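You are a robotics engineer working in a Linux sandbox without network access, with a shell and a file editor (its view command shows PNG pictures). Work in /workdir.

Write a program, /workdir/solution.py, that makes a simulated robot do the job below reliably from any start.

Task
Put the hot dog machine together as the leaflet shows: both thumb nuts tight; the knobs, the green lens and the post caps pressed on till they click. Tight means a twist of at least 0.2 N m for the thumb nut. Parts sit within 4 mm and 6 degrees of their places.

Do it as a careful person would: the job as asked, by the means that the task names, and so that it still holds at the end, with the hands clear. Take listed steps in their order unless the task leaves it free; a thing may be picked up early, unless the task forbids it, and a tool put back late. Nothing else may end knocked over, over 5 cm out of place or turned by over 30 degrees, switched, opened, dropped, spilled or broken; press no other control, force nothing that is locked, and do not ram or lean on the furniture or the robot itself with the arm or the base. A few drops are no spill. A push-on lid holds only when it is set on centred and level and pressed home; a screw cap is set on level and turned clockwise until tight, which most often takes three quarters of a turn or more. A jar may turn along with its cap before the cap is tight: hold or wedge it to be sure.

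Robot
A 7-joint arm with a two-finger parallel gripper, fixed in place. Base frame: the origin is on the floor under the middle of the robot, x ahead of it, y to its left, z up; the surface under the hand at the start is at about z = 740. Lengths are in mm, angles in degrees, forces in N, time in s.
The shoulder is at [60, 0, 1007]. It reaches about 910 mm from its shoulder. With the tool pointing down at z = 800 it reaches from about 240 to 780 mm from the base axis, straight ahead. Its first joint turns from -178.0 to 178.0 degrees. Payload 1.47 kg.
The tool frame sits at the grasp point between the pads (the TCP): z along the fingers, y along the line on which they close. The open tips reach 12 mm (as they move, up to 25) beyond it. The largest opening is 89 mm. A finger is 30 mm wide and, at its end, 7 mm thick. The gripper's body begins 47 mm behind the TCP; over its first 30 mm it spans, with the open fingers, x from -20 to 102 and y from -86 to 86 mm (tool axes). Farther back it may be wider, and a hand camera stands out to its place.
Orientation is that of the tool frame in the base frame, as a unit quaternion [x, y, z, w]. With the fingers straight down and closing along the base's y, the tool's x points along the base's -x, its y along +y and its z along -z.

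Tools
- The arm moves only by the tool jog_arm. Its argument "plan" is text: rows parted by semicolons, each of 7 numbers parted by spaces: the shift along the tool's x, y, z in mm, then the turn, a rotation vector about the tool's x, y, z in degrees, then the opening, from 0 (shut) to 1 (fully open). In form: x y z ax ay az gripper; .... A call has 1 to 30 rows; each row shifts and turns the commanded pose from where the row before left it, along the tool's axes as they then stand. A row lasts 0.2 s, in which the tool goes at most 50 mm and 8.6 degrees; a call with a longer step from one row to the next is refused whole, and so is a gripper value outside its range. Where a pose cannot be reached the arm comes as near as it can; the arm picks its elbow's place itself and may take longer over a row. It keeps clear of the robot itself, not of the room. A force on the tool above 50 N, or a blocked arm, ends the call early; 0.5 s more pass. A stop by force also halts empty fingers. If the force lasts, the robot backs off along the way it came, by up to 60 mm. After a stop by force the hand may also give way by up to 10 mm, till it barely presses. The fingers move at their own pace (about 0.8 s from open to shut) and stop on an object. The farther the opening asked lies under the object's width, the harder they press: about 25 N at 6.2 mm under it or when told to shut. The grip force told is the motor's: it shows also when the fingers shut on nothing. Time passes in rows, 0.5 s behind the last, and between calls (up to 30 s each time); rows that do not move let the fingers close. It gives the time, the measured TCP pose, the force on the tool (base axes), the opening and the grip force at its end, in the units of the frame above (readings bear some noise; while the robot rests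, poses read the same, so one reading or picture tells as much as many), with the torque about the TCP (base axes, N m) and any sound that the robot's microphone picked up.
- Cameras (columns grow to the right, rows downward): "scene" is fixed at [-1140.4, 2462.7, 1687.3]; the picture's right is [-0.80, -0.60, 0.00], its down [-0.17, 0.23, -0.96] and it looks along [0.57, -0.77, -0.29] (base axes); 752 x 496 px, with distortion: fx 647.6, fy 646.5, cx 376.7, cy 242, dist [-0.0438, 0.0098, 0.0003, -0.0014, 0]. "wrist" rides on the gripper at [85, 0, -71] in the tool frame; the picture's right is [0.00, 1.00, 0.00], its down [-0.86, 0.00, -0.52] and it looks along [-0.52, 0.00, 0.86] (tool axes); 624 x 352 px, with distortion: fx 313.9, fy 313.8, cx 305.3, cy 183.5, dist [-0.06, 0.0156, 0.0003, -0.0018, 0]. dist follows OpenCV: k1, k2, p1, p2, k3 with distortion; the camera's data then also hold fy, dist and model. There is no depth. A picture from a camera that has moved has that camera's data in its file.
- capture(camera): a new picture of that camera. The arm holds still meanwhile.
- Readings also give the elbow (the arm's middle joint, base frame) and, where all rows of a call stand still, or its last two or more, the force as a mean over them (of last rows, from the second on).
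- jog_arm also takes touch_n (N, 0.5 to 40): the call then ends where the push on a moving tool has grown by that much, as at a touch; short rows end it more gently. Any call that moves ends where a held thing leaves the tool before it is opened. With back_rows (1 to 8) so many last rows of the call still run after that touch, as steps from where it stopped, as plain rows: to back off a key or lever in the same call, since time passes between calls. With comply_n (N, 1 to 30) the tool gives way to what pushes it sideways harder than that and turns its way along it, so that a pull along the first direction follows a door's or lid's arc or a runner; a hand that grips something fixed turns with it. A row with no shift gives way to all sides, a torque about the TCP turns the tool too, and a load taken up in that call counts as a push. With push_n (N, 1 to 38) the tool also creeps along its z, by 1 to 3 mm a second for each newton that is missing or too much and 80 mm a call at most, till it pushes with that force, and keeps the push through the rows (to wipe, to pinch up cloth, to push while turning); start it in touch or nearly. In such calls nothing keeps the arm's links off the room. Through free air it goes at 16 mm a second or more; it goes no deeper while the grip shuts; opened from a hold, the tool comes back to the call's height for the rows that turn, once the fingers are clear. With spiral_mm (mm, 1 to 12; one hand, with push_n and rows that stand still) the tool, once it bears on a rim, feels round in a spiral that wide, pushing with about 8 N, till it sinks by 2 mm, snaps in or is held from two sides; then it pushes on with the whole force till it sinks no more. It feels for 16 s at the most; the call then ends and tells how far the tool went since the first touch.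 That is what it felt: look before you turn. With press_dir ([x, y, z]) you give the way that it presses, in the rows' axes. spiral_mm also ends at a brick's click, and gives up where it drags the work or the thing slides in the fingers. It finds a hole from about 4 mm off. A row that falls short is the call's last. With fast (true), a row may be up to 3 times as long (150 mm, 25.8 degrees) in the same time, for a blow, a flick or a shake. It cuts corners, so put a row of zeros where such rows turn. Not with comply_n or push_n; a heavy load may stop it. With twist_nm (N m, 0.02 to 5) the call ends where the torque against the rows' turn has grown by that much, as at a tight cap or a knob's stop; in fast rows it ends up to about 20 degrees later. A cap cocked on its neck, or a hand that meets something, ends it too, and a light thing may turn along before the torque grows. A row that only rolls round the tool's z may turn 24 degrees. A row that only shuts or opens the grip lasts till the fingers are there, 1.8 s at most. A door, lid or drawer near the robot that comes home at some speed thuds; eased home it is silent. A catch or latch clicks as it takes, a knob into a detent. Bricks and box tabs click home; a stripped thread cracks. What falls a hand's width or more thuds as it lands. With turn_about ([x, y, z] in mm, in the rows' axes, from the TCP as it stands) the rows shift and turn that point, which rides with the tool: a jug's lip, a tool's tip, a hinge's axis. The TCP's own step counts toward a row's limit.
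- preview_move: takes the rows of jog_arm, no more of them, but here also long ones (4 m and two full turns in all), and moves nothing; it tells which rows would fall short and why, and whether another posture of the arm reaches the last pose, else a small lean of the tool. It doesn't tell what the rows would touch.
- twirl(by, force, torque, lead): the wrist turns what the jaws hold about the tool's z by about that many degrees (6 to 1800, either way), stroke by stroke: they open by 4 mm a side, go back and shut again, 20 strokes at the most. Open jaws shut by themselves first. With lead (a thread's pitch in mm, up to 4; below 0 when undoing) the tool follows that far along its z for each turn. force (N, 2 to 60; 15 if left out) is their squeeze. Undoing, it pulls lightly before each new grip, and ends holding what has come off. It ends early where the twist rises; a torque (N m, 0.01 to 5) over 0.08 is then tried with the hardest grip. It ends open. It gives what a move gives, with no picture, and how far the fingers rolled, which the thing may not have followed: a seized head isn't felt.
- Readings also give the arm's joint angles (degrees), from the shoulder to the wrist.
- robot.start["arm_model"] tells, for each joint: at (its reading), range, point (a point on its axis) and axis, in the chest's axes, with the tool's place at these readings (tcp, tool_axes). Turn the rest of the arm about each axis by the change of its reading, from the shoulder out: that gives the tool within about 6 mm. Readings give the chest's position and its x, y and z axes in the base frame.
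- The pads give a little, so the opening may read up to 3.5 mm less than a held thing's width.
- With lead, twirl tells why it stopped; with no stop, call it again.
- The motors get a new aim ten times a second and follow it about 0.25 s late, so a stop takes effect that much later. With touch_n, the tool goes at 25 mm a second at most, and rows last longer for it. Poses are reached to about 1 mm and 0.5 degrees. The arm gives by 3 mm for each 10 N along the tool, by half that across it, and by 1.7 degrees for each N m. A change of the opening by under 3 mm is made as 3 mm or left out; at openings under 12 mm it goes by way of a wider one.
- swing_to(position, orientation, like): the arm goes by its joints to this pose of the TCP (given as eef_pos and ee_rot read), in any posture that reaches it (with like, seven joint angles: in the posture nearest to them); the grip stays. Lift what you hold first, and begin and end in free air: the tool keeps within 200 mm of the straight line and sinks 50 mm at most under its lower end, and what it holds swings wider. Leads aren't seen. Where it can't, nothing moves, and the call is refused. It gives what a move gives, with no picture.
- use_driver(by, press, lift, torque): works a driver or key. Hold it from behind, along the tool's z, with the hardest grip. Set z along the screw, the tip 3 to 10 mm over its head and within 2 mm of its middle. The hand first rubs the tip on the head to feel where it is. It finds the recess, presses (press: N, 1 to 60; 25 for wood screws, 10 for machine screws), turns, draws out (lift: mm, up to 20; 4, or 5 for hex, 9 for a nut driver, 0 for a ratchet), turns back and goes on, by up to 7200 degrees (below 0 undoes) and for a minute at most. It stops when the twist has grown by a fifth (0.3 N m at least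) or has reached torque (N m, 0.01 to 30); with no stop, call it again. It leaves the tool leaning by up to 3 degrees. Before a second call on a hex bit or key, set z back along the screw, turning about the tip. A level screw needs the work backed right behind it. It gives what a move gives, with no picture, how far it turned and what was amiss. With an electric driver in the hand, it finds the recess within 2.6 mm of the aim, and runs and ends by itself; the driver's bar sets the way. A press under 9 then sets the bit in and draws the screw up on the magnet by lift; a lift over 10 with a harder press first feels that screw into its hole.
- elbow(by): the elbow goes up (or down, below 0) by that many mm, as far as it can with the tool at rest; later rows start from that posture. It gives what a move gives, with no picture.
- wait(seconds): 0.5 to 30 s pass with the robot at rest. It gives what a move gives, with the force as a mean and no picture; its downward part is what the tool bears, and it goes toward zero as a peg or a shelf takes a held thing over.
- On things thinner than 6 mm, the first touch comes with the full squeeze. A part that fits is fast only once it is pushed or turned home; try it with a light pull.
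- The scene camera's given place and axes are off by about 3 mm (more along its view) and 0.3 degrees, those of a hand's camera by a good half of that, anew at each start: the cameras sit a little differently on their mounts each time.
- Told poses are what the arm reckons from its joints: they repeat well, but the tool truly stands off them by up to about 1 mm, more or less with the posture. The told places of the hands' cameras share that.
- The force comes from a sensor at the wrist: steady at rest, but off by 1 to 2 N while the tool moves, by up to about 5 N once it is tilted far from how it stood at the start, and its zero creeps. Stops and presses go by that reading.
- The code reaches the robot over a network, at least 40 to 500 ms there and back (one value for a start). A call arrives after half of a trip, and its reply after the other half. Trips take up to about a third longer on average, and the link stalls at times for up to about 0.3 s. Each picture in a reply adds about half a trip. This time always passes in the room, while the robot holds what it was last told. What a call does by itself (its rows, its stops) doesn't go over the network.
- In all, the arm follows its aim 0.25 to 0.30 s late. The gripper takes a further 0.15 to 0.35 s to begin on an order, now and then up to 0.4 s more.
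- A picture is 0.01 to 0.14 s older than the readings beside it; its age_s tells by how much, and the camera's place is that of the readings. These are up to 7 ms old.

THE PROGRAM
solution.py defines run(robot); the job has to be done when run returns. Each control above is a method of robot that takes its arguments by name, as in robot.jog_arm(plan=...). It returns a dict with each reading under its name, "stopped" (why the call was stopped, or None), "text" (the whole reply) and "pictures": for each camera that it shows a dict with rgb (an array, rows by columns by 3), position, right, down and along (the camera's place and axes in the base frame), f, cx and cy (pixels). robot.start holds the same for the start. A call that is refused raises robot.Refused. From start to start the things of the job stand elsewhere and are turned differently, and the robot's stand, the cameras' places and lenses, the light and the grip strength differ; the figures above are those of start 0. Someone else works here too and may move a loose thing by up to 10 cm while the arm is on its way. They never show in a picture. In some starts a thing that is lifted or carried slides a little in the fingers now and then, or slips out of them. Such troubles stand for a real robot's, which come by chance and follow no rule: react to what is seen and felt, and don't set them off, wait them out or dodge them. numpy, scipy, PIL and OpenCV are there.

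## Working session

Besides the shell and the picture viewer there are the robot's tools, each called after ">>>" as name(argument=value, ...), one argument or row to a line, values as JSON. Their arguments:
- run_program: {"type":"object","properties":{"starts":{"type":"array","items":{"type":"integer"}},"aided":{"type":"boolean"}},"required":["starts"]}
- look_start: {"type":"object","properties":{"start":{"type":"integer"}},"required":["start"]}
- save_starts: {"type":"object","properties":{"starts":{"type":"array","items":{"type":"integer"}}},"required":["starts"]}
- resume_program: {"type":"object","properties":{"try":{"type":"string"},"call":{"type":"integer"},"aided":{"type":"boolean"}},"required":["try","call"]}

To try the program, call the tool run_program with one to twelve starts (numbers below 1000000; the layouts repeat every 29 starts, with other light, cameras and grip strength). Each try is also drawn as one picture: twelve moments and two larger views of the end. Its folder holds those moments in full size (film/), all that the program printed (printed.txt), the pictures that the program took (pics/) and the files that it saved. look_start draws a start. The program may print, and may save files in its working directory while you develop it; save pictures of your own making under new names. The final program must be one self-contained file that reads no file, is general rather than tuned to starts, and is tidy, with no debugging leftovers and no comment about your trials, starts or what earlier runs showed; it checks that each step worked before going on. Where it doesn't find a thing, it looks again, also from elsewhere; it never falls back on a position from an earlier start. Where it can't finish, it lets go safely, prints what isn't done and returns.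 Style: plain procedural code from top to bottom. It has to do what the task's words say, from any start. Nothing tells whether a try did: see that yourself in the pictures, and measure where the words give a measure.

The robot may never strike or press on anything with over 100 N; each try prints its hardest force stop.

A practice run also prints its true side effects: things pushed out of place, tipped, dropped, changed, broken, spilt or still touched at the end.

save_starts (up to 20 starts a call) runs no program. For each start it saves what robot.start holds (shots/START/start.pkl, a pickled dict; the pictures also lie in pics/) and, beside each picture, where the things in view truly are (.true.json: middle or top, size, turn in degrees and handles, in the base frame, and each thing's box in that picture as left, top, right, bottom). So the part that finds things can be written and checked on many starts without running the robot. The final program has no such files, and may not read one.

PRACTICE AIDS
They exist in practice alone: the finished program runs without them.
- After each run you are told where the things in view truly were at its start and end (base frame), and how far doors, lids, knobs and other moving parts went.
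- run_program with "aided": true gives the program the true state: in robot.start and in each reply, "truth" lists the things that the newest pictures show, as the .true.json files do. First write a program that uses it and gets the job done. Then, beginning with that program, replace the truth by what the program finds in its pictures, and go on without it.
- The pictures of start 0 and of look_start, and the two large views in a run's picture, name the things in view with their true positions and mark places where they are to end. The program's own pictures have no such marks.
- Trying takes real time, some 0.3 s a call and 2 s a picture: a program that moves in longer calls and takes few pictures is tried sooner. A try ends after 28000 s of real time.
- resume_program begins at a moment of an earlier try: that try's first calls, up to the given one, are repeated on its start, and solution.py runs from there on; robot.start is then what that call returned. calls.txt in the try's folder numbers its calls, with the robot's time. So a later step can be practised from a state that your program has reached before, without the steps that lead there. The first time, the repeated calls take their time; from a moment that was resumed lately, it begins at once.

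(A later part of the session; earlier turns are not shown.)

View /workdir/tmp/a.png

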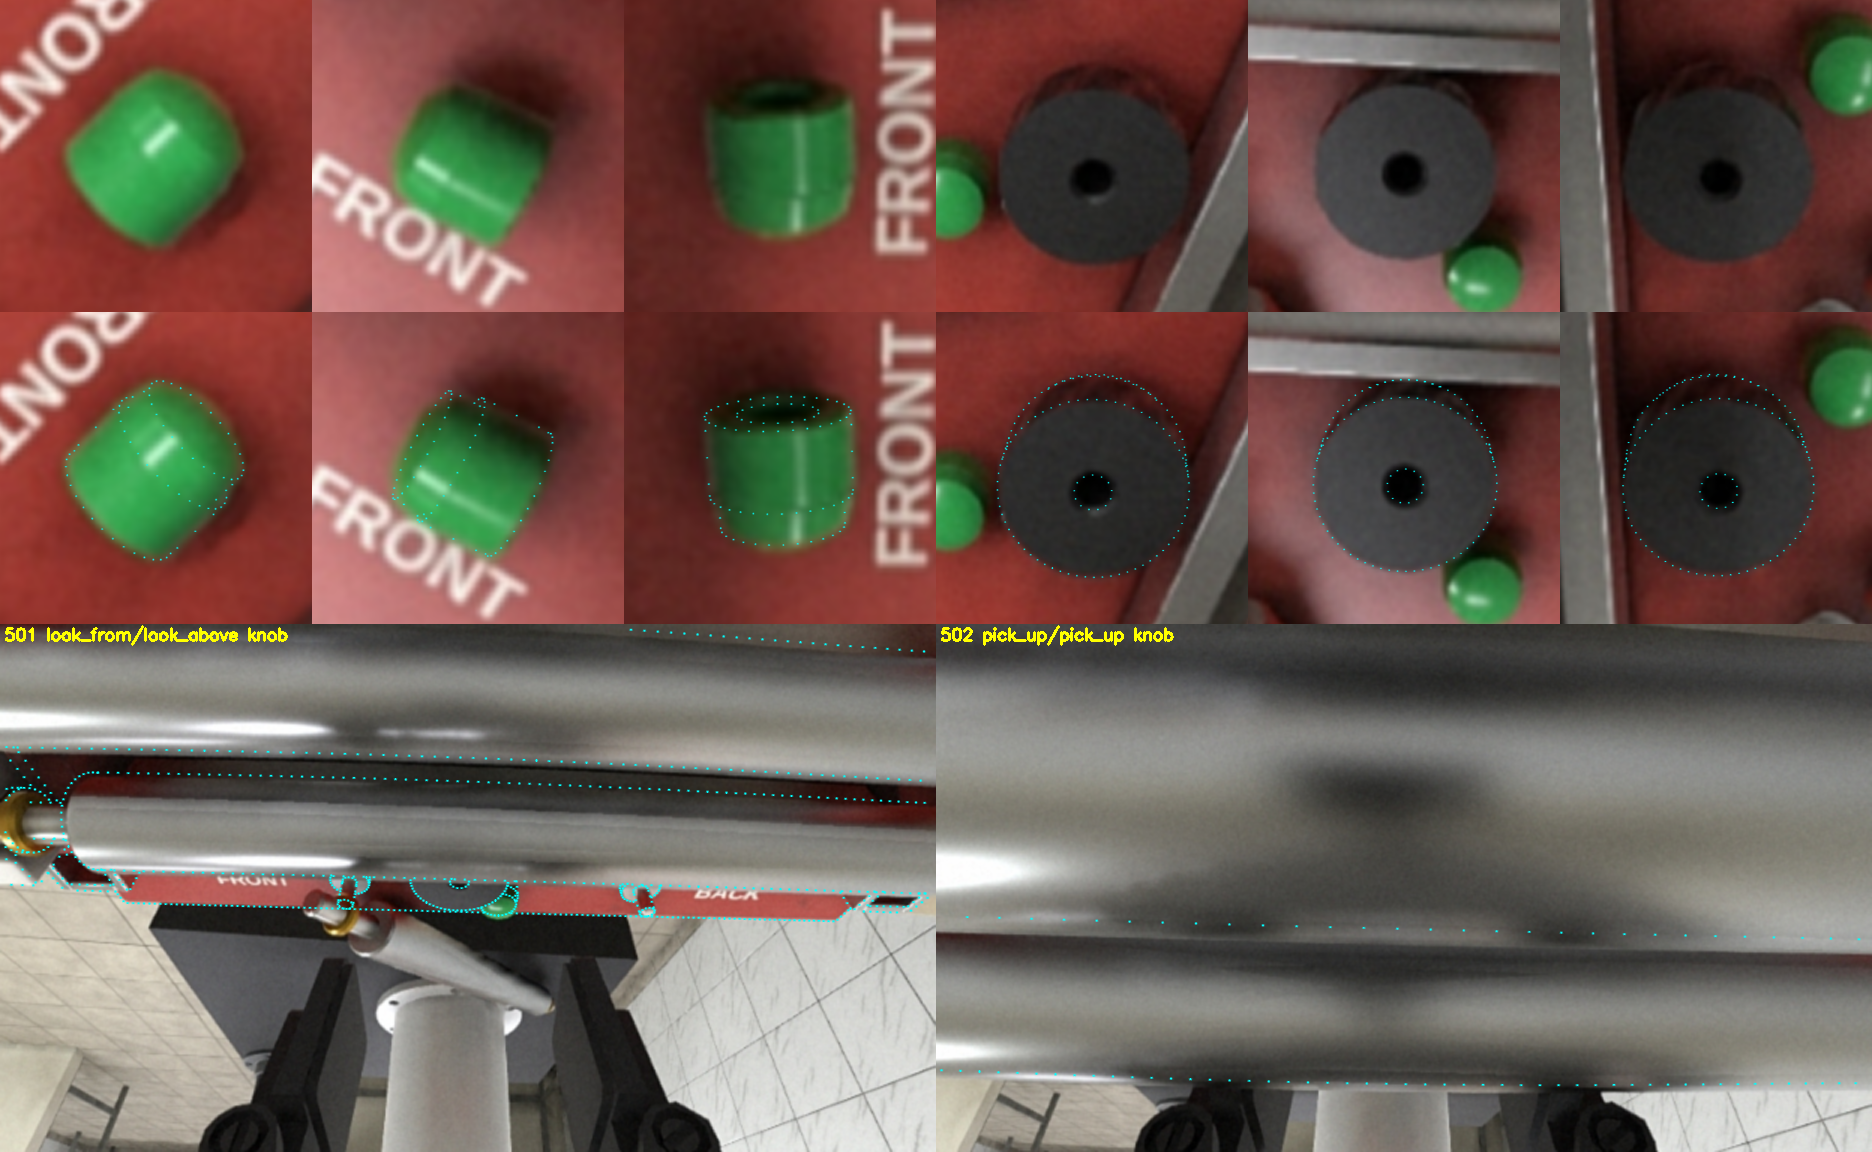

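```bash
cd /workdir && wc -l src/*.py && cat build.sh && cat src/a_shapes.py
```

```text
  255 src/a_shapes.py
  207 src/b_arm.py
  111 src/c_fit.py
  259 src/d_find.py
  132 src/e_plan.py
  153 src/f_survey.py
  339 src/g_steps.py
 1456 total
#!/bin/bash
cd /workdir; if [ "$1" = final ]; then cat src/[a-y]_*.py > solution.py; else cat src/[a-y]_*.py zlog.py $1 > solution.py; fi; python3 -m py_compile solution.py && wc -l solution.py
"""Puts the hot dog machine together in the order of its leaflet, by the wrist camera and by touch.

Lengths are in mm, angles in degrees, and a pose is a 4 x 4 matrix in the base frame.
"""
from functools import lru_cache
from itertools import islice, product
from types import SimpleNamespace

import cv2
import numpy as np
from scipy.spatial.transform import Rotation

TABLE = 740.0
SHOULDER = np.array([60.0, 0.0, 1007.0])
FULL_OPENING = 89.0

now = SimpleNamespace()


# ---------------------------------------------------------------- poses

def shift(x=0.0, y=0.0, z=0.0):
    pose = np.eye(4)
    pose[:3, 3] = x, y, z
    return pose


def turn(x=0.0, y=0.0, z=0.0):
    pose = np.eye(4)
    pose[:3, :3] = cv2.Rodrigues(np.radians([x, y, z]))[0]
    return pose


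def frame(x=0.0, y=0.0, z=0.0, yaw=0.0):
    return shift(x, y, z) @ turn(z=yaw)


def step_pose(step):
    return shift(*step[:3]) @ turn(*step[3:])


def step_between(start, end):
    """Shift and rotation vector that lead from one pose to another, in the first one's axes."""
    change = np.linalg.inv(start) @ end
    return np.r_[change[:3, 3], Rotation.from_matrix(change[:3, :3]).as_rotvec(degrees=True)]


def moved(pose, points):
    return points @ pose[:3, :3].T + pose[:3, 3]


def yaw_of(pose):
    return np.degrees(np.arctan2(pose[1, 0], pose[0, 0]))


def lean_of(pose):
    return np.degrees(np.arccos(np.clip(-pose[2, 2], -1, 1)))


def tilt_of(pose):
    return 180 - lean_of(pose)


def wrapped(angle):
    return (angle + 180) % 360 - 180


def bearing(point):
    """Direction of a point as seen from the shoulder."""
    return np.degrees(np.arctan2(point[1] - SHOULDER[1], point[0] - SHOULDER[0]))


def apart(a, b):
    return np.linalg.norm(a[:2, 3] - b[:2, 3])


def downward(side, pitch=0.0, roll=0.0):
    """Fingers down with the camera toward side; pitch swings the fingers toward the camera's side."""
    return turn(z=side) @ turn(x=180) @ turn(y=pitch) @ turn(x=roll)


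CAMERA = shift(85.1, 0, -70.8) @ turn(-24.38, -24.39, 87.57)


# ---------------------------------------------------------------- shapes
# A shape is a list of solids (axis, low corner, high corner): boxes have no axis, cylinders have one.

def box(x0, x1, y0, y1, z0, z1):
    corners = np.array([[x0, y0, z0], [x1, y1, z1]], float)
    return None, corners.min(0), corners.max(0)


def peg(radius, z0, z1, x=0.0, y=0.0):
    return (2,) + box(x - radius, x + radius, y - radius, y + radius, z0, z1)[1:]


def rod(radius, x0, x1, y=0.0, z=0.0):
    return (0,) + box(x0, x1, y - radius, y + radius, z - radius, z + radius)[1:]


def line(start, end):
    """An edge that is only drawn on a surface: a cylinder with no thickness."""
    return int(np.abs(np.subtract(end, start)).argmax()), np.minimum(start, end) + 0.0, np.maximum(start, end) + 0.0


def walls(outer, inner, z0, z1):
    """Four walls between two rectangles, each given as x0, x1, y0, y1."""
    return [box(outer[0], inner[0], outer[2], outer[3], z0, z1), box(inner[1], outer[1], outer[2], outer[3], z0, z1),
            box(inner[0], inner[1], outer[2], inner[2], z0, z1), box(inner[0], inner[1], inner[3], outer[3], z0, z1)]


def square(x, y, half):
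    return x - half, x + half, y - half, y + half


def machine_shape():
    """The origin lies on the table under the middle of the well, and the front panel toward -y."""
    shape = [box(-165, 165, -160, -95, 4, 54.2), box(-125, 125, -95, 95, 4, 50), peg(4, 54.2, 62.6, 0, -138)]
    for s in (-1, 1):
        shape += walls((*sorted((s * 125, s * 165)), -95, 95), (*sorted((s * 128.8, s * 141.8)), -88.8, 88.8), 4, 85.2)
        shape += walls(square(s * 148, -113, 12), square(s * 148, -113, 8.5), 54.2, 75.3)
        shape += [box(-125, 125, s * 85.3, s * 95, 50, 75), peg(3, 85.2, 120.6, s * 150.6),
                  peg(7.8, 54.2, 57, s * 60, -138), peg(2.9, 57, 68.5, s * 60, -138)]
    return shape


SHAPES = {
    'machine': machine_shape(),
    'tray': walls((-121, 121, -81, 81), (-118, 118, -78, 78), 0, 18) + [box(-118, 118, -78, 78, 0, 2), box(-38, 38, -6, 6, 2, 26)],
    'strip': [box(-88, 88, -6, 6, 0, 16)] + [box(max(x - 12.2, -88), min(x + 12.2, 88), -6, 6, 16, 28) for x in range(-90, 91, 36)],
    'roller': [rod(12, -107.5, 107.5), rod(4.5, -141, 141), rod(8, -128, -125), rod(8, 125, 128)],
    'cover': [box(-95, 95, -14, 8.5, 0, 23), box(-95, 95, 8.5, 28, 20, 23), peg(3.8, 0, 0), peg(3.8, 23, 23)],
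    'nut': [peg(12.7, 4, 14.4), peg(8, 0, 4), peg(4, 0, 0), peg(4, 14.4, 14.4)],
    'lens': [peg(8, 0, 9), peg(4.5, 0, 0), peg(7, 5, 12.8)],
    'knob': [peg(16.8, 0, 13.3), peg(3.3, 0, 0), peg(15.5, 5, 18.7), peg(11.2, 5, 20)],
    'post': [box(-8, 8, -8, 8, 0, 20), peg(9, 20, 150)],
    'groove': [line((-1.5, y, 150), end) for y, end in ((-2.6, (8.6, -2.6, 150)), (2.6, (8.6, 2.6, 150)), (-2.6, (-1.5, 2.6, 150)))],
    'pane': [box(-148, 148, -2, 2, 0, 112)],
    'cap': [peg(12.5, 0, 13.2), peg(9.4, 0, 0), peg(9, 5, 16.2)],
    'holder': [box(-205, 205, -18, 18, 0, 8), box(-75, 75, -24, 24, 0, 8)],
    'rack': [box(s * 66, s * 78, -119, 119, 0, 23) for s in (-1, 1)],
    'leaflet': [box(-215, 215, 0.46 * z, 135, z, z + 30) for z in range(0, 270, 30)],
    'stand': [peg(80, 0, 400)],
}
# The room that things take up; the pane is thin and may lean.
BULK = SHAPES | {'pane': [box(-148, 148, -7, 7, 0, 112)]}
ROUND = ('nut', 'lens', 'knob', 'cap')


def tip_depth(opening):
    """How far the finger tips reach beyond the TCP."""
    return np.interp(opening, [0, 13, 27, 40, 53, 70, 89], [24.5, 25, 25, 24.4, 22.4, 18.5, 12])


def hand_shape(opening):
    tip, pad = tip_depth(opening), opening / 2
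    shape = [box(-38, 38, -max(56, pad + 42), max(56, pad + 42), -130, -47), box(38, 104, -22, 22, -105, -58),
             box(-60, -38, -20, 20, -115, -62), box(-65, 65, -65, 65, -260, -130)]
    for s in (-1, 1):
        shape += [box(-15, 15, s * pad, s * (pad + 7), tip - 38, tip), box(-11, 11, s * pad, s * (pad + 12.5), tip - 38, tip - 12),
                  box(-16, 16, s * (pad + 4), s * (pad + 24), -47, tip - 36), box(-16, 16, s * (pad + 20), s * (pad + 35), -55, tip - 51)]
    return shape


def distance_to(shape, points):
    """How far each point is from the shape; below zero inside it."""
    nearest = np.full(len(points), np.inf)
    for axis, low, high in shape:
        half, offset = (high - low) / 2, np.abs(points - (low + high) / 2).T
        if axis is None:
            over = offset - half[:, None]
        else:
            over = np.array([offset[axis] - half[axis], np.hypot(offset[axis - 1], offset[axis - 2]) - half[axis - 1]])
        nearest = np.minimum(nearest, np.sqrt((np.maximum(over, 0) ** 2).sum(0)) + np.minimum(over.max(0), 0))
    return nearest


def hidden(shape, points, eye, swell=-0.15):
    """Which points lie behind the shape as seen from the eye."""
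    found = np.zeros(len(points), bool)
    for axis, low, high in shape:
        half = (high - low) / 2 + swell
        if half.min() <= 0:
            continue
        start, way = (points - (low + high) / 2) / half, (eye - points) / half + 1e-9
        ends = np.array([(-1 - start) / way, (1 - start) / way])
        enter, leave = ends.min(0).max(1), ends.max(0).min(1)
        if axis is not None:
            start, way = np.delete(start, axis, 1), np.delete(way, axis, 1)
            a, b, c = (way ** 2).sum(1), (start * way).sum(1), (start ** 2).sum(1) - 1
            root = np.sqrt(np.maximum(b * b - a * c, 0))
            enter, leave = np.maximum(enter, (-b - root) / a), np.minimum(leave, (-b + root) / a)
        found |= np.minimum(leave, 1) > np.maximum(enter, 0)
    return found


def edge_points(shape, eye):
    """Points on the edges and outlines that the eye sees, with the edge's direction at each."""
    units, rows = np.eye(3), []
    for axis, low, high in shape:
        middle, half = (low + high) / 2, (high - low) / 2
        for a in range(3) if axis is None else [axis]:
            u, v, w = units[a], units[(a + 1) % 3], units[(a + 2) % 3]
            count = int(half[a] / 1.25)
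            row = middle + np.outer((np.arange(count) + 0.5) / max(count, 1) * 2 - 1, u * half)
            if axis is None:
                rows += [(row + (s * v + t * w) * half, u, s * v, t * w) for s, t in product((-1, 1), repeat=2) if count > 1]
                continue
            radius = half @ v
            angle = np.linspace(0, 2 * np.pi, max(12, int(radius * 4)), endpoint=False)
            out = np.outer(np.cos(angle), v) + np.outer(np.sin(angle), w)
            rows += [(middle + s * u * half + radius * out, np.cross(u, out), s * u, 0 * u) for s in ((-1, 1) if half[a] else (1,)) if radius]
            sight = complex((eye - middle) @ v, (eye - middle) @ w)
            for s in (-1, 1) if abs(sight) > 1.1 * radius else ():
                graze = np.angle(sight) + s * np.arccos(radius / abs(sight))
                rows.append((row + radius * (np.cos(graze) * v + np.sin(graze) * w), u, 0 * u, 0 * u))
    points, along, one, other = (np.vstack([np.broadcast_to(edge[i], edge[0].shape) for edge in rows]) for i in range(4))
    keep = ~hidden(shape, points, eye)
    for probe in (one - other, other - one, one + other):
        keep &= (distance_to(shape, points + 0.3 * probe) > 0) | ~other.any(1)
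    return points[keep], along[keep]


def skin_points(shape, spacing):
    """Points all over the surfaces of a shape."""
    clouds = []
    for axis, low, high in shape:
        unit = np.stack(np.meshgrid(*[np.linspace(-1, 1, int(size / spacing) + 2) for size in high - low]), -1).reshape(-1, 3)
        unit = unit[np.abs(unit).max(1) == 1]
        if axis is not None:
            across = np.arange(3) != axis
            unit[:, across] /= np.maximum(np.linalg.norm(unit[:, across], axis=1, keepdims=True), 1)
        clouds.append((low + high) / 2 + unit * (high - low) / 2)
    return np.vstack(clouds)


@lru_cache(None)
def skin_of(kind):
    return skin_points(SHAPES[kind], 6)


@lru_cache(None)
def bounds(kind):
    return skin_of(kind).min(0), skin_of(kind).max(0)


def middle_of(kind, pose):
    return moved(pose, np.mean(bounds(kind), 0))


def resting(kind, pose, height=TABLE):
    """The pose, raised or lowered till the thing's lowest point is at the height."""
    return shift(z=height - moved(pose, skin_of(kind))[:, 2].min()) @ pose
```

```bash
cd /workdir && cat src/b_arm.py src/c_fit.py
```

```text
# ---------------------------------------------------------------- arm

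class Mishap(Exception):
    """A step did not go as it should."""


def tool_pose():
    pose = shift(*now.reply['eef_pos'])
    pose[:3, :3] = Rotation.from_quat(now.reply['ee_rot']).as_matrix()
    return pose


def jog(steps, **options):
    """Runs rows with the present grip and keeps track of the pose that the arm has been told."""
    for first in range(0, len(steps), 30):
        rows = np.round(steps[first:first + 30], 3)
        plan = '; '.join(' '.join('%.3f' % value for value in (*row, now.grip / FULL_OPENING)) for row in rows)
        now.reply = now.robot.jog_arm(plan=plan, **options)
        now.clicked |= bool(now.reply.get('heard'))
        for row in rows:
            now.aim = now.aim @ step_pose(row)
        if now.reply['stopped'] or 'out of reach' in now.reply['text']:
            now.aim = tool_pose()
            return False
    return True


def follow(poses, stride=45.0, **options):
    """Goes through the poses in straight lines; tells whether it got to the last one."""
    steps, here = [], now.aim
    for goal in poses:
        whole = step_between(here, goal)
        count = int(max(np.linalg.norm(whole[:3]) / stride, np.linalg.norm(whole[3:]) / 8)) + 1
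        for left in range(count, 0, -1):
            steps.append(step_between(here, goal) / left)
            here = here @ step_pose(steps[-1])
    return jog(steps, **options)


def move(poses, stride=45.0):
    if not follow(poses, stride):
        raise Mishap('the arm was stopped on its way')


def set_grip(opening):
    now.grip = min(opening, FULL_OPENING)
    jog([np.zeros(6)] * 2)


def feel_down(depth, force=5.0, stride=3.0):
    """Goes straight down till something is felt; tells whether that happened."""
    start = now.aim
    if follow([shift(z=-depth) @ start], stride, touch_n=force):
        return False
    now.aim = shift(z=tool_pose()[2, 3] - start[2, 3]) @ start
    return True


def push_down(force, **options):
    """Presses straight down with a force; the hand stays where that leaves it."""
    axes = now.aim[:3, :3].copy()
    jog([np.zeros(6)] * 8, push_n=force, press_dir=(-axes[2]).tolist(), **options)
    now.aim = tool_pose()
    now.aim[:3, :3] = axes


def unwind():
    """Rolls the hand back to the middle of the last joint's range."""
    roll = -now.reply['joint angles'][6]
    jog([np.array([0, 0, 0, 0, 0, roll / 9])] * 9)


def wrist_distance(pose):
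    """How far the wrist's centre is from the shoulder with the tool at this pose."""
    out = pose[:3, 3] - 247 * pose[:3, 2] - SHOULDER
    crank = np.r_[out[:2], 0]
    crank -= (crank @ pose[:3, 2]) * pose[:3, 2]
    return np.linalg.norm(out - 76 * crank / np.linalg.norm(crank))


def wrist_roll(pose):
    """The camera's side, counted from straight outward."""
    return wrapped(yaw_of(pose) - bearing(pose[:3, 3] - 247 * pose[:3, 2]))


def in_reach(pose, spare=0.0):
    return 132 + spare < wrist_distance(pose) < 642 - spare and abs(wrist_roll(pose)) < 171 - spare / 2


def drawn_in(pose):
    """The pose, shifted toward or away from the shoulder till the arm reaches it."""
    for _ in range(40):
        distance = wrist_distance(pose)
        if 132 < distance < 642:
            break
        pose = frame(yaw=bearing(pose[:3, 3])) @ shift(5 if distance < 300 else -5) @ frame(yaw=-bearing(pose[:3, 3])) @ pose
    return pose


def swing(goal):
    """Goes to a pose by the joints, with the elbow up and the wrist unwound; tells whether there was such a way."""
    like = [float(bearing(goal[:3, 3])), 0, 0, 90, 0, 90, -float(wrist_roll(goal))]
    try:
        now.reply = now.robot.swing_to(position=goal[:3, 3].tolist(), orientation=Rotation.from_matrix(goal[:3, :3]).as_quat().tolist(), like=like)
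    except now.robot.Refused:
        return False
    now.aim = tool_pose() if now.reply['stopped'] else goal
    return True


# ---------------------------------------------------------------- free room

@lru_cache(None)
def hand_points(opening):
    shape = hand_shape(opening)
    fingers = [solid for solid in shape if solid[2][2] > -5]
    return np.vstack([skin_points(shape, 13), skin_points(fingers, 5)])


def clearance(pose, points, without=()):
    """How near points that ride on the pose come to the things around, up to 15 mm, but for some things or kinds."""
    points, nearest = moved(pose, points), 15.0
    for thing in now.things:
        if not any(other is thing or other == thing.kind for other in (*without, now.held)):
            local, (low, high) = moved(np.linalg.inv(thing.pose), points), bounds(thing.kind)
            local = local[((local > low - 20) & (local < high + 20)).all(1)]
            if len(local):
                nearest = min(nearest, distance_to(BULK[thing.kind], local).min())
    return nearest


def over_table(pose, opening):
    """How high the finger tips are over the table; the rest of the hand has to keep farther off."""
    points = hand_points(opening)
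    return (moved(pose, points)[:, 2] - 0.1 * (tip_depth(opening) - points[:, 2])).min() - TABLE


def cells_of(points):
    return tuple(np.clip(points[:, :2] / 5 + 250, 0, 499).astype(int).T)


def height_map():
    """How high the things reach within 20 mm of each 5 mm cell of the table."""
    heights = np.full((500, 500), TABLE + 12, np.float32)
    for thing in now.things:
        if thing is not now.held and thing.kind != 'stand':
            points = moved(thing.pose, skin_of(thing.kind))
            np.maximum.at(heights, cells_of(points), points[:, 2])
    return cv2.dilate(heights, cv2.getStructuringElement(cv2.MORPH_ELLIPSE, (9, 9)))


def arc(start, goal, bulge):
    """Poses that swing round the shoulder from the start to the goal, bulging aside by so much on the way."""
    ends = []
    for pose in (start, goal):
        angle, side = bearing(pose[:3, 3]), yaw_of(pose)
        roll = wrist_roll(pose) + wrapped(side - wrist_roll(pose) - angle)
        ends.append(np.r_[angle, np.linalg.norm(pose[:2, 3] - SHOULDER[:2]), pose[2, 3], roll, step_between(downward(side), pose)[3:]])
    change, chord = np.abs(ends[1] - ends[0]), goal[:3, 3] - start[:3, 3]
    aside = bulge * np.array([-chord[1], chord[0], 0]) / (apart(start, goal) + 1)
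    count = int(max((apart(start, goal) + abs(bulge)) / 16, (change[0] + change[3:].max()) / 6.5)) + 2
    path = []
    for share, (angle, radius, z, roll, *tilt) in zip(np.linspace(0, np.pi, count), np.linspace(ends[0], ends[1], count)):
        spot = moved(frame(*SHOULDER[:2], z, angle), np.array([radius, 0, 0])) + aside * np.sin(share)
        path.append(drawn_in(shift(*spot) @ downward(bearing(spot) + roll) @ turn(*tilt)))
    return path


def lifted(path, points, heights):
    """The path, lifted till the points that ride on it clear the height map."""
    rise = np.array([(heights[cells_of(cloud)] + 20 - cloud[:, 2]).max() for cloud in (moved(pose, points) for pose in path)])
    rise[[0, -1]] = np.maximum(rise[[0, -1]], 0)
    levels = np.array([pose[2, 3] for pose in path]) + (rise if now.held else np.maximum(rise, 0))
    steps = np.abs(np.subtract.outer(*[np.arange(len(path))] * 2))
    levels = (levels - 10 * np.maximum(steps - (1 if now.held else 3), 0)).max(1)
    return [drawn_in(shift(z=level - pose[2, 3]) @ pose) for pose, level in zip(path, levels)]


def exposure(path):
    """A way counts for more the higher it takes a load, and it has to keep over the table."""
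    spots = np.array([pose[:3, 3] for pose in path])
    outside = np.array([max(-cv2.pointPolygonTest(now.outline, spot[:2].tolist(), True), 0) for spot in spots])
    return (np.linalg.norm(np.diff(spots, axis=0), axis=1) * (spots[:, 2] - TABLE + 30 * outside)[1:]).sum()


def travel(goal):
    """Takes the hand to the goal; what it holds is carried low and slowly, round tall things rather than over them."""
    points, heights = hand_points(round(now.reply['opening'])), height_map()
    if now.held:
        points = np.vstack([points, moved(now.grasp, skin_of(now.held.kind))])
        path = min((lifted(arc(now.aim, goal, bulge), points, heights) for bulge in (0, 70, -70, 140, -140, 210, -210)), key=exposure)
        move(path + [goal], 24)
    else:
        move(lifted(arc(now.aim, goal, 0), points, heights) + [goal])
    miss = step_between(tool_pose(), goal)
    if np.linalg.norm(miss[:3]) > 1.6 or np.linalg.norm(miss[3:]) > 0.55:
        now.aim = tool_pose()
        move([goal], 10)


def go_to(goal):
    """Takes the empty hand to the goal and sets the arm's posture there."""
    travel(goal)
    if abs(wrapped(now.reply['joint angles'][2])) > 8:
        swing(goal)


# ---------------------------------------------------------------- pictures

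# The tray's inner edges are black on black.
VISIBLE_EDGES = {'tray': 0.65}


def take_view():
    return make_view(now.robot.capture(camera='wrist')['pictures']['wrist'], now.reply['eef_pos'], now.reply['opening'])


def make_view(picture, position, opening):
    """The camera's axes are told more finely than the tool's, but its place is better reckoned from the tool's."""
    tool = shift(*position)
    tool[:3, :3] = Rotation.from_matrix(np.array([picture['right'], picture['down'], picture['along']]).T @ CAMERA[:3, :3].T).as_matrix()
    image = cv2.GaussianBlur(np.asarray(picture['rgb'], np.float32), (0, 0), 0.6)
    return SimpleNamespace(image=image, camera=tool @ CAMERA, tool=tool, opening=opening, focal=np.array([picture['f'], picture['fy']]),
                           centre=np.array([picture['cx'], picture['cy']]), bend=picture['dist'])


def eye_of(view):
    return (view.camera @ now.mount)[:3, 3]


def project(view, points, mount=None):
    """Where points show in the picture; those behind the camera or far aside land outside it."""
    local = moved(np.linalg.inv(view.camera @ (now.mount if mount is None else mount)), points)
    depth = np.maximum(local[..., 2], 1e-3)
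    x, y = np.clip(local[..., 0] / depth, -1.6, 1.6), np.clip(local[..., 1] / depth, -1.2, 1.2)
    k1, k2, p1, p2 = view.bend[:4]
    r2 = x * x + y * y
    scale = 1 + k1 * r2 + k2 * r2 * r2
    bent = np.stack([x * scale + 2 * p1 * x * y + p2 * (r2 + 2 * x * x), y * scale + 2 * p2 * x * y + p1 * (r2 + 2 * y * y)], -1)
    return bent * view.focal + view.centre


def sample(image, pixels, smooth=cv2.INTER_LINEAR):
    return cv2.remap(image, pixels.astype(np.float32), None, smooth, borderMode=cv2.BORDER_REPLICATE)


def in_sight(view, points, thing=None):
    """Which points are in the picture and hidden neither by the fingers nor by another thing."""
    pixels, eye = project(view, points), eye_of(view)
    seen = (pixels > 3).all(1) & (pixels < np.array(view.image.shape[1::-1]) - 4).all(1)
    screens = [(hand_shape(view.opening)[4:], view.tool, 1.5)]
    screens += [(SHAPES[other.kind], other.pose, -0.15) for other in now.things if other is not thing and other.kind not in ('stand', 'pane', 'rack')]
    for shape, pose, swell in screens:
        back = np.linalg.inv(pose)
        seen[seen] = ~hidden(shape, moved(back, points[seen]), moved(back, eye), swell)
    return seen


def match_edges(view, points, along, window):
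    """The nearest clear edge in the picture across each point: its pixel, its normal and how clear it is."""
    pixels = project(view, points)
    tangent = project(view, points + 0.5 * along) - pixels
    normal = tangent[:, ::-1] * [-1, 1] / (np.linalg.norm(tangent, axis=1, keepdims=True) + 1e-9)
    offsets = np.arange(-window - 1, window + 1.01, 0.25)
    profile = sample(view.image, pixels[:, None] + offsets[:, None] * normal[:, None], cv2.INTER_CUBIC)
    slope, offsets = profile[:, 4:] - profile[:, :-4], offsets[2:-2]
    total, count = slope.copy(), np.ones(len(points))
    for k in (-2, -1, 1, 2):
        same = (np.linalg.norm(np.roll(points, k, 0) - points, axis=1) < 3.3 * abs(k)) & ((np.roll(along, k, 0) * along).sum(1) > 0.8)
        total += np.roll(slope, k, 0) * same[:, None, None]
        count += same
    strength = np.linalg.norm(total, axis=2) / count[:, None]
    left, middle, right = strength[:, :-2], strength[:, 1:-1], strength[:, 2:]
    peaks = np.where((middle >= left) & (middle > right), middle, 0)
    best = np.arange(len(points)), (np.sqrt(peaks) * np.exp(-(offsets[1:-1] / window) ** 2)).argmax(1)
    fine = np.clip(0.5 * (left - right)[best] / ((left - 2 * middle + right)[best] - 1e-9), -0.5, 0.5)
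    return pixels + normal * (offsets[1:-1][best[1]] + 0.25 * fine)[:, None], normal, np.clip(peaks[best] / 20, 0, 1)


def fit(views, thing, spread, windows=(7, 5, 3, 2, 1.5), start=None, pivot=None, near=None, mount_spread=np.zeros(6)):
    """The pose at which the thing's edges lie on those in the pictures, and the share of them that do.

    spread tells how far it may be shifted and turned in its own axes or those of the pivot, and mount_spread
    the same for the camera on its mount. With near, only the edges round that point count.
    """
    start = thing.pose if start is None else start
    pivot = start if pivot is None else pivot
    spread, riding = np.r_[spread, mount_spread], np.linalg.inv(pivot) @ start
    free, change, mount = np.flatnonzero(spread), np.zeros(12), now.mount
    for window in windows:
        pose, pairs = pivot @ step_pose(change[:6]) @ riding, []
        for view in views:
            points, along = edge_points(SHAPES[thing.kind], moved(np.linalg.inv(pose), eye_of(view)))
            seen = in_sight(view, moved(pose, points), thing)
            if seen.sum() > 5:
                pixels, normal, weight = match_edges(view, moved(pose, points[seen]), along[seen] @ pose[:3, :3].T, window)
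                focus = np.ones(seen.sum()) if near is None else np.exp(-(np.linalg.norm(moved(pose, points[seen]) - near, axis=1) / 130) ** 2)
                pairs.append((view, points[seen], pixels, normal, weight, focus))
        if not pairs:
            return start, 0.0

        def misses(values):
            tried, tried_mount = pivot @ step_pose(values[:6]) @ riding, mount @ step_pose(values[6:])
            return np.concatenate([((project(view, moved(tried, points), tried_mount) - pixels) * normal).sum(1)
                                   for view, points, pixels, normal, _, _ in pairs])

        weight, focus = (np.concatenate([pair[i] for pair in pairs]) for i in (4, 5))
        for _ in range(3):
            miss = misses(change)
            slopes = np.array([(misses(change + 1e-3 * np.eye(12)[i]) - miss) / 1e-3 for i in free])
            trust = weight * focus / (1 + (4 * miss / window) ** 2)
            change[free] -= np.linalg.solve(slopes * trust @ slopes.T + np.diag(spread[free] ** -2.0),
                                            slopes @ (trust * miss) + change[free] / spread[free] ** 2)
        now.mount = mount @ step_pose(change[6:])
    on_edge = (np.abs(misses(change)) < 0.8) & (weight > 0.25)
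    return pivot @ step_pose(change[:6]) @ riding, (on_edge * focus).sum() / max(focus.sum(), 15) / VISIBLE_EDGES.get(thing.kind, 1)
```

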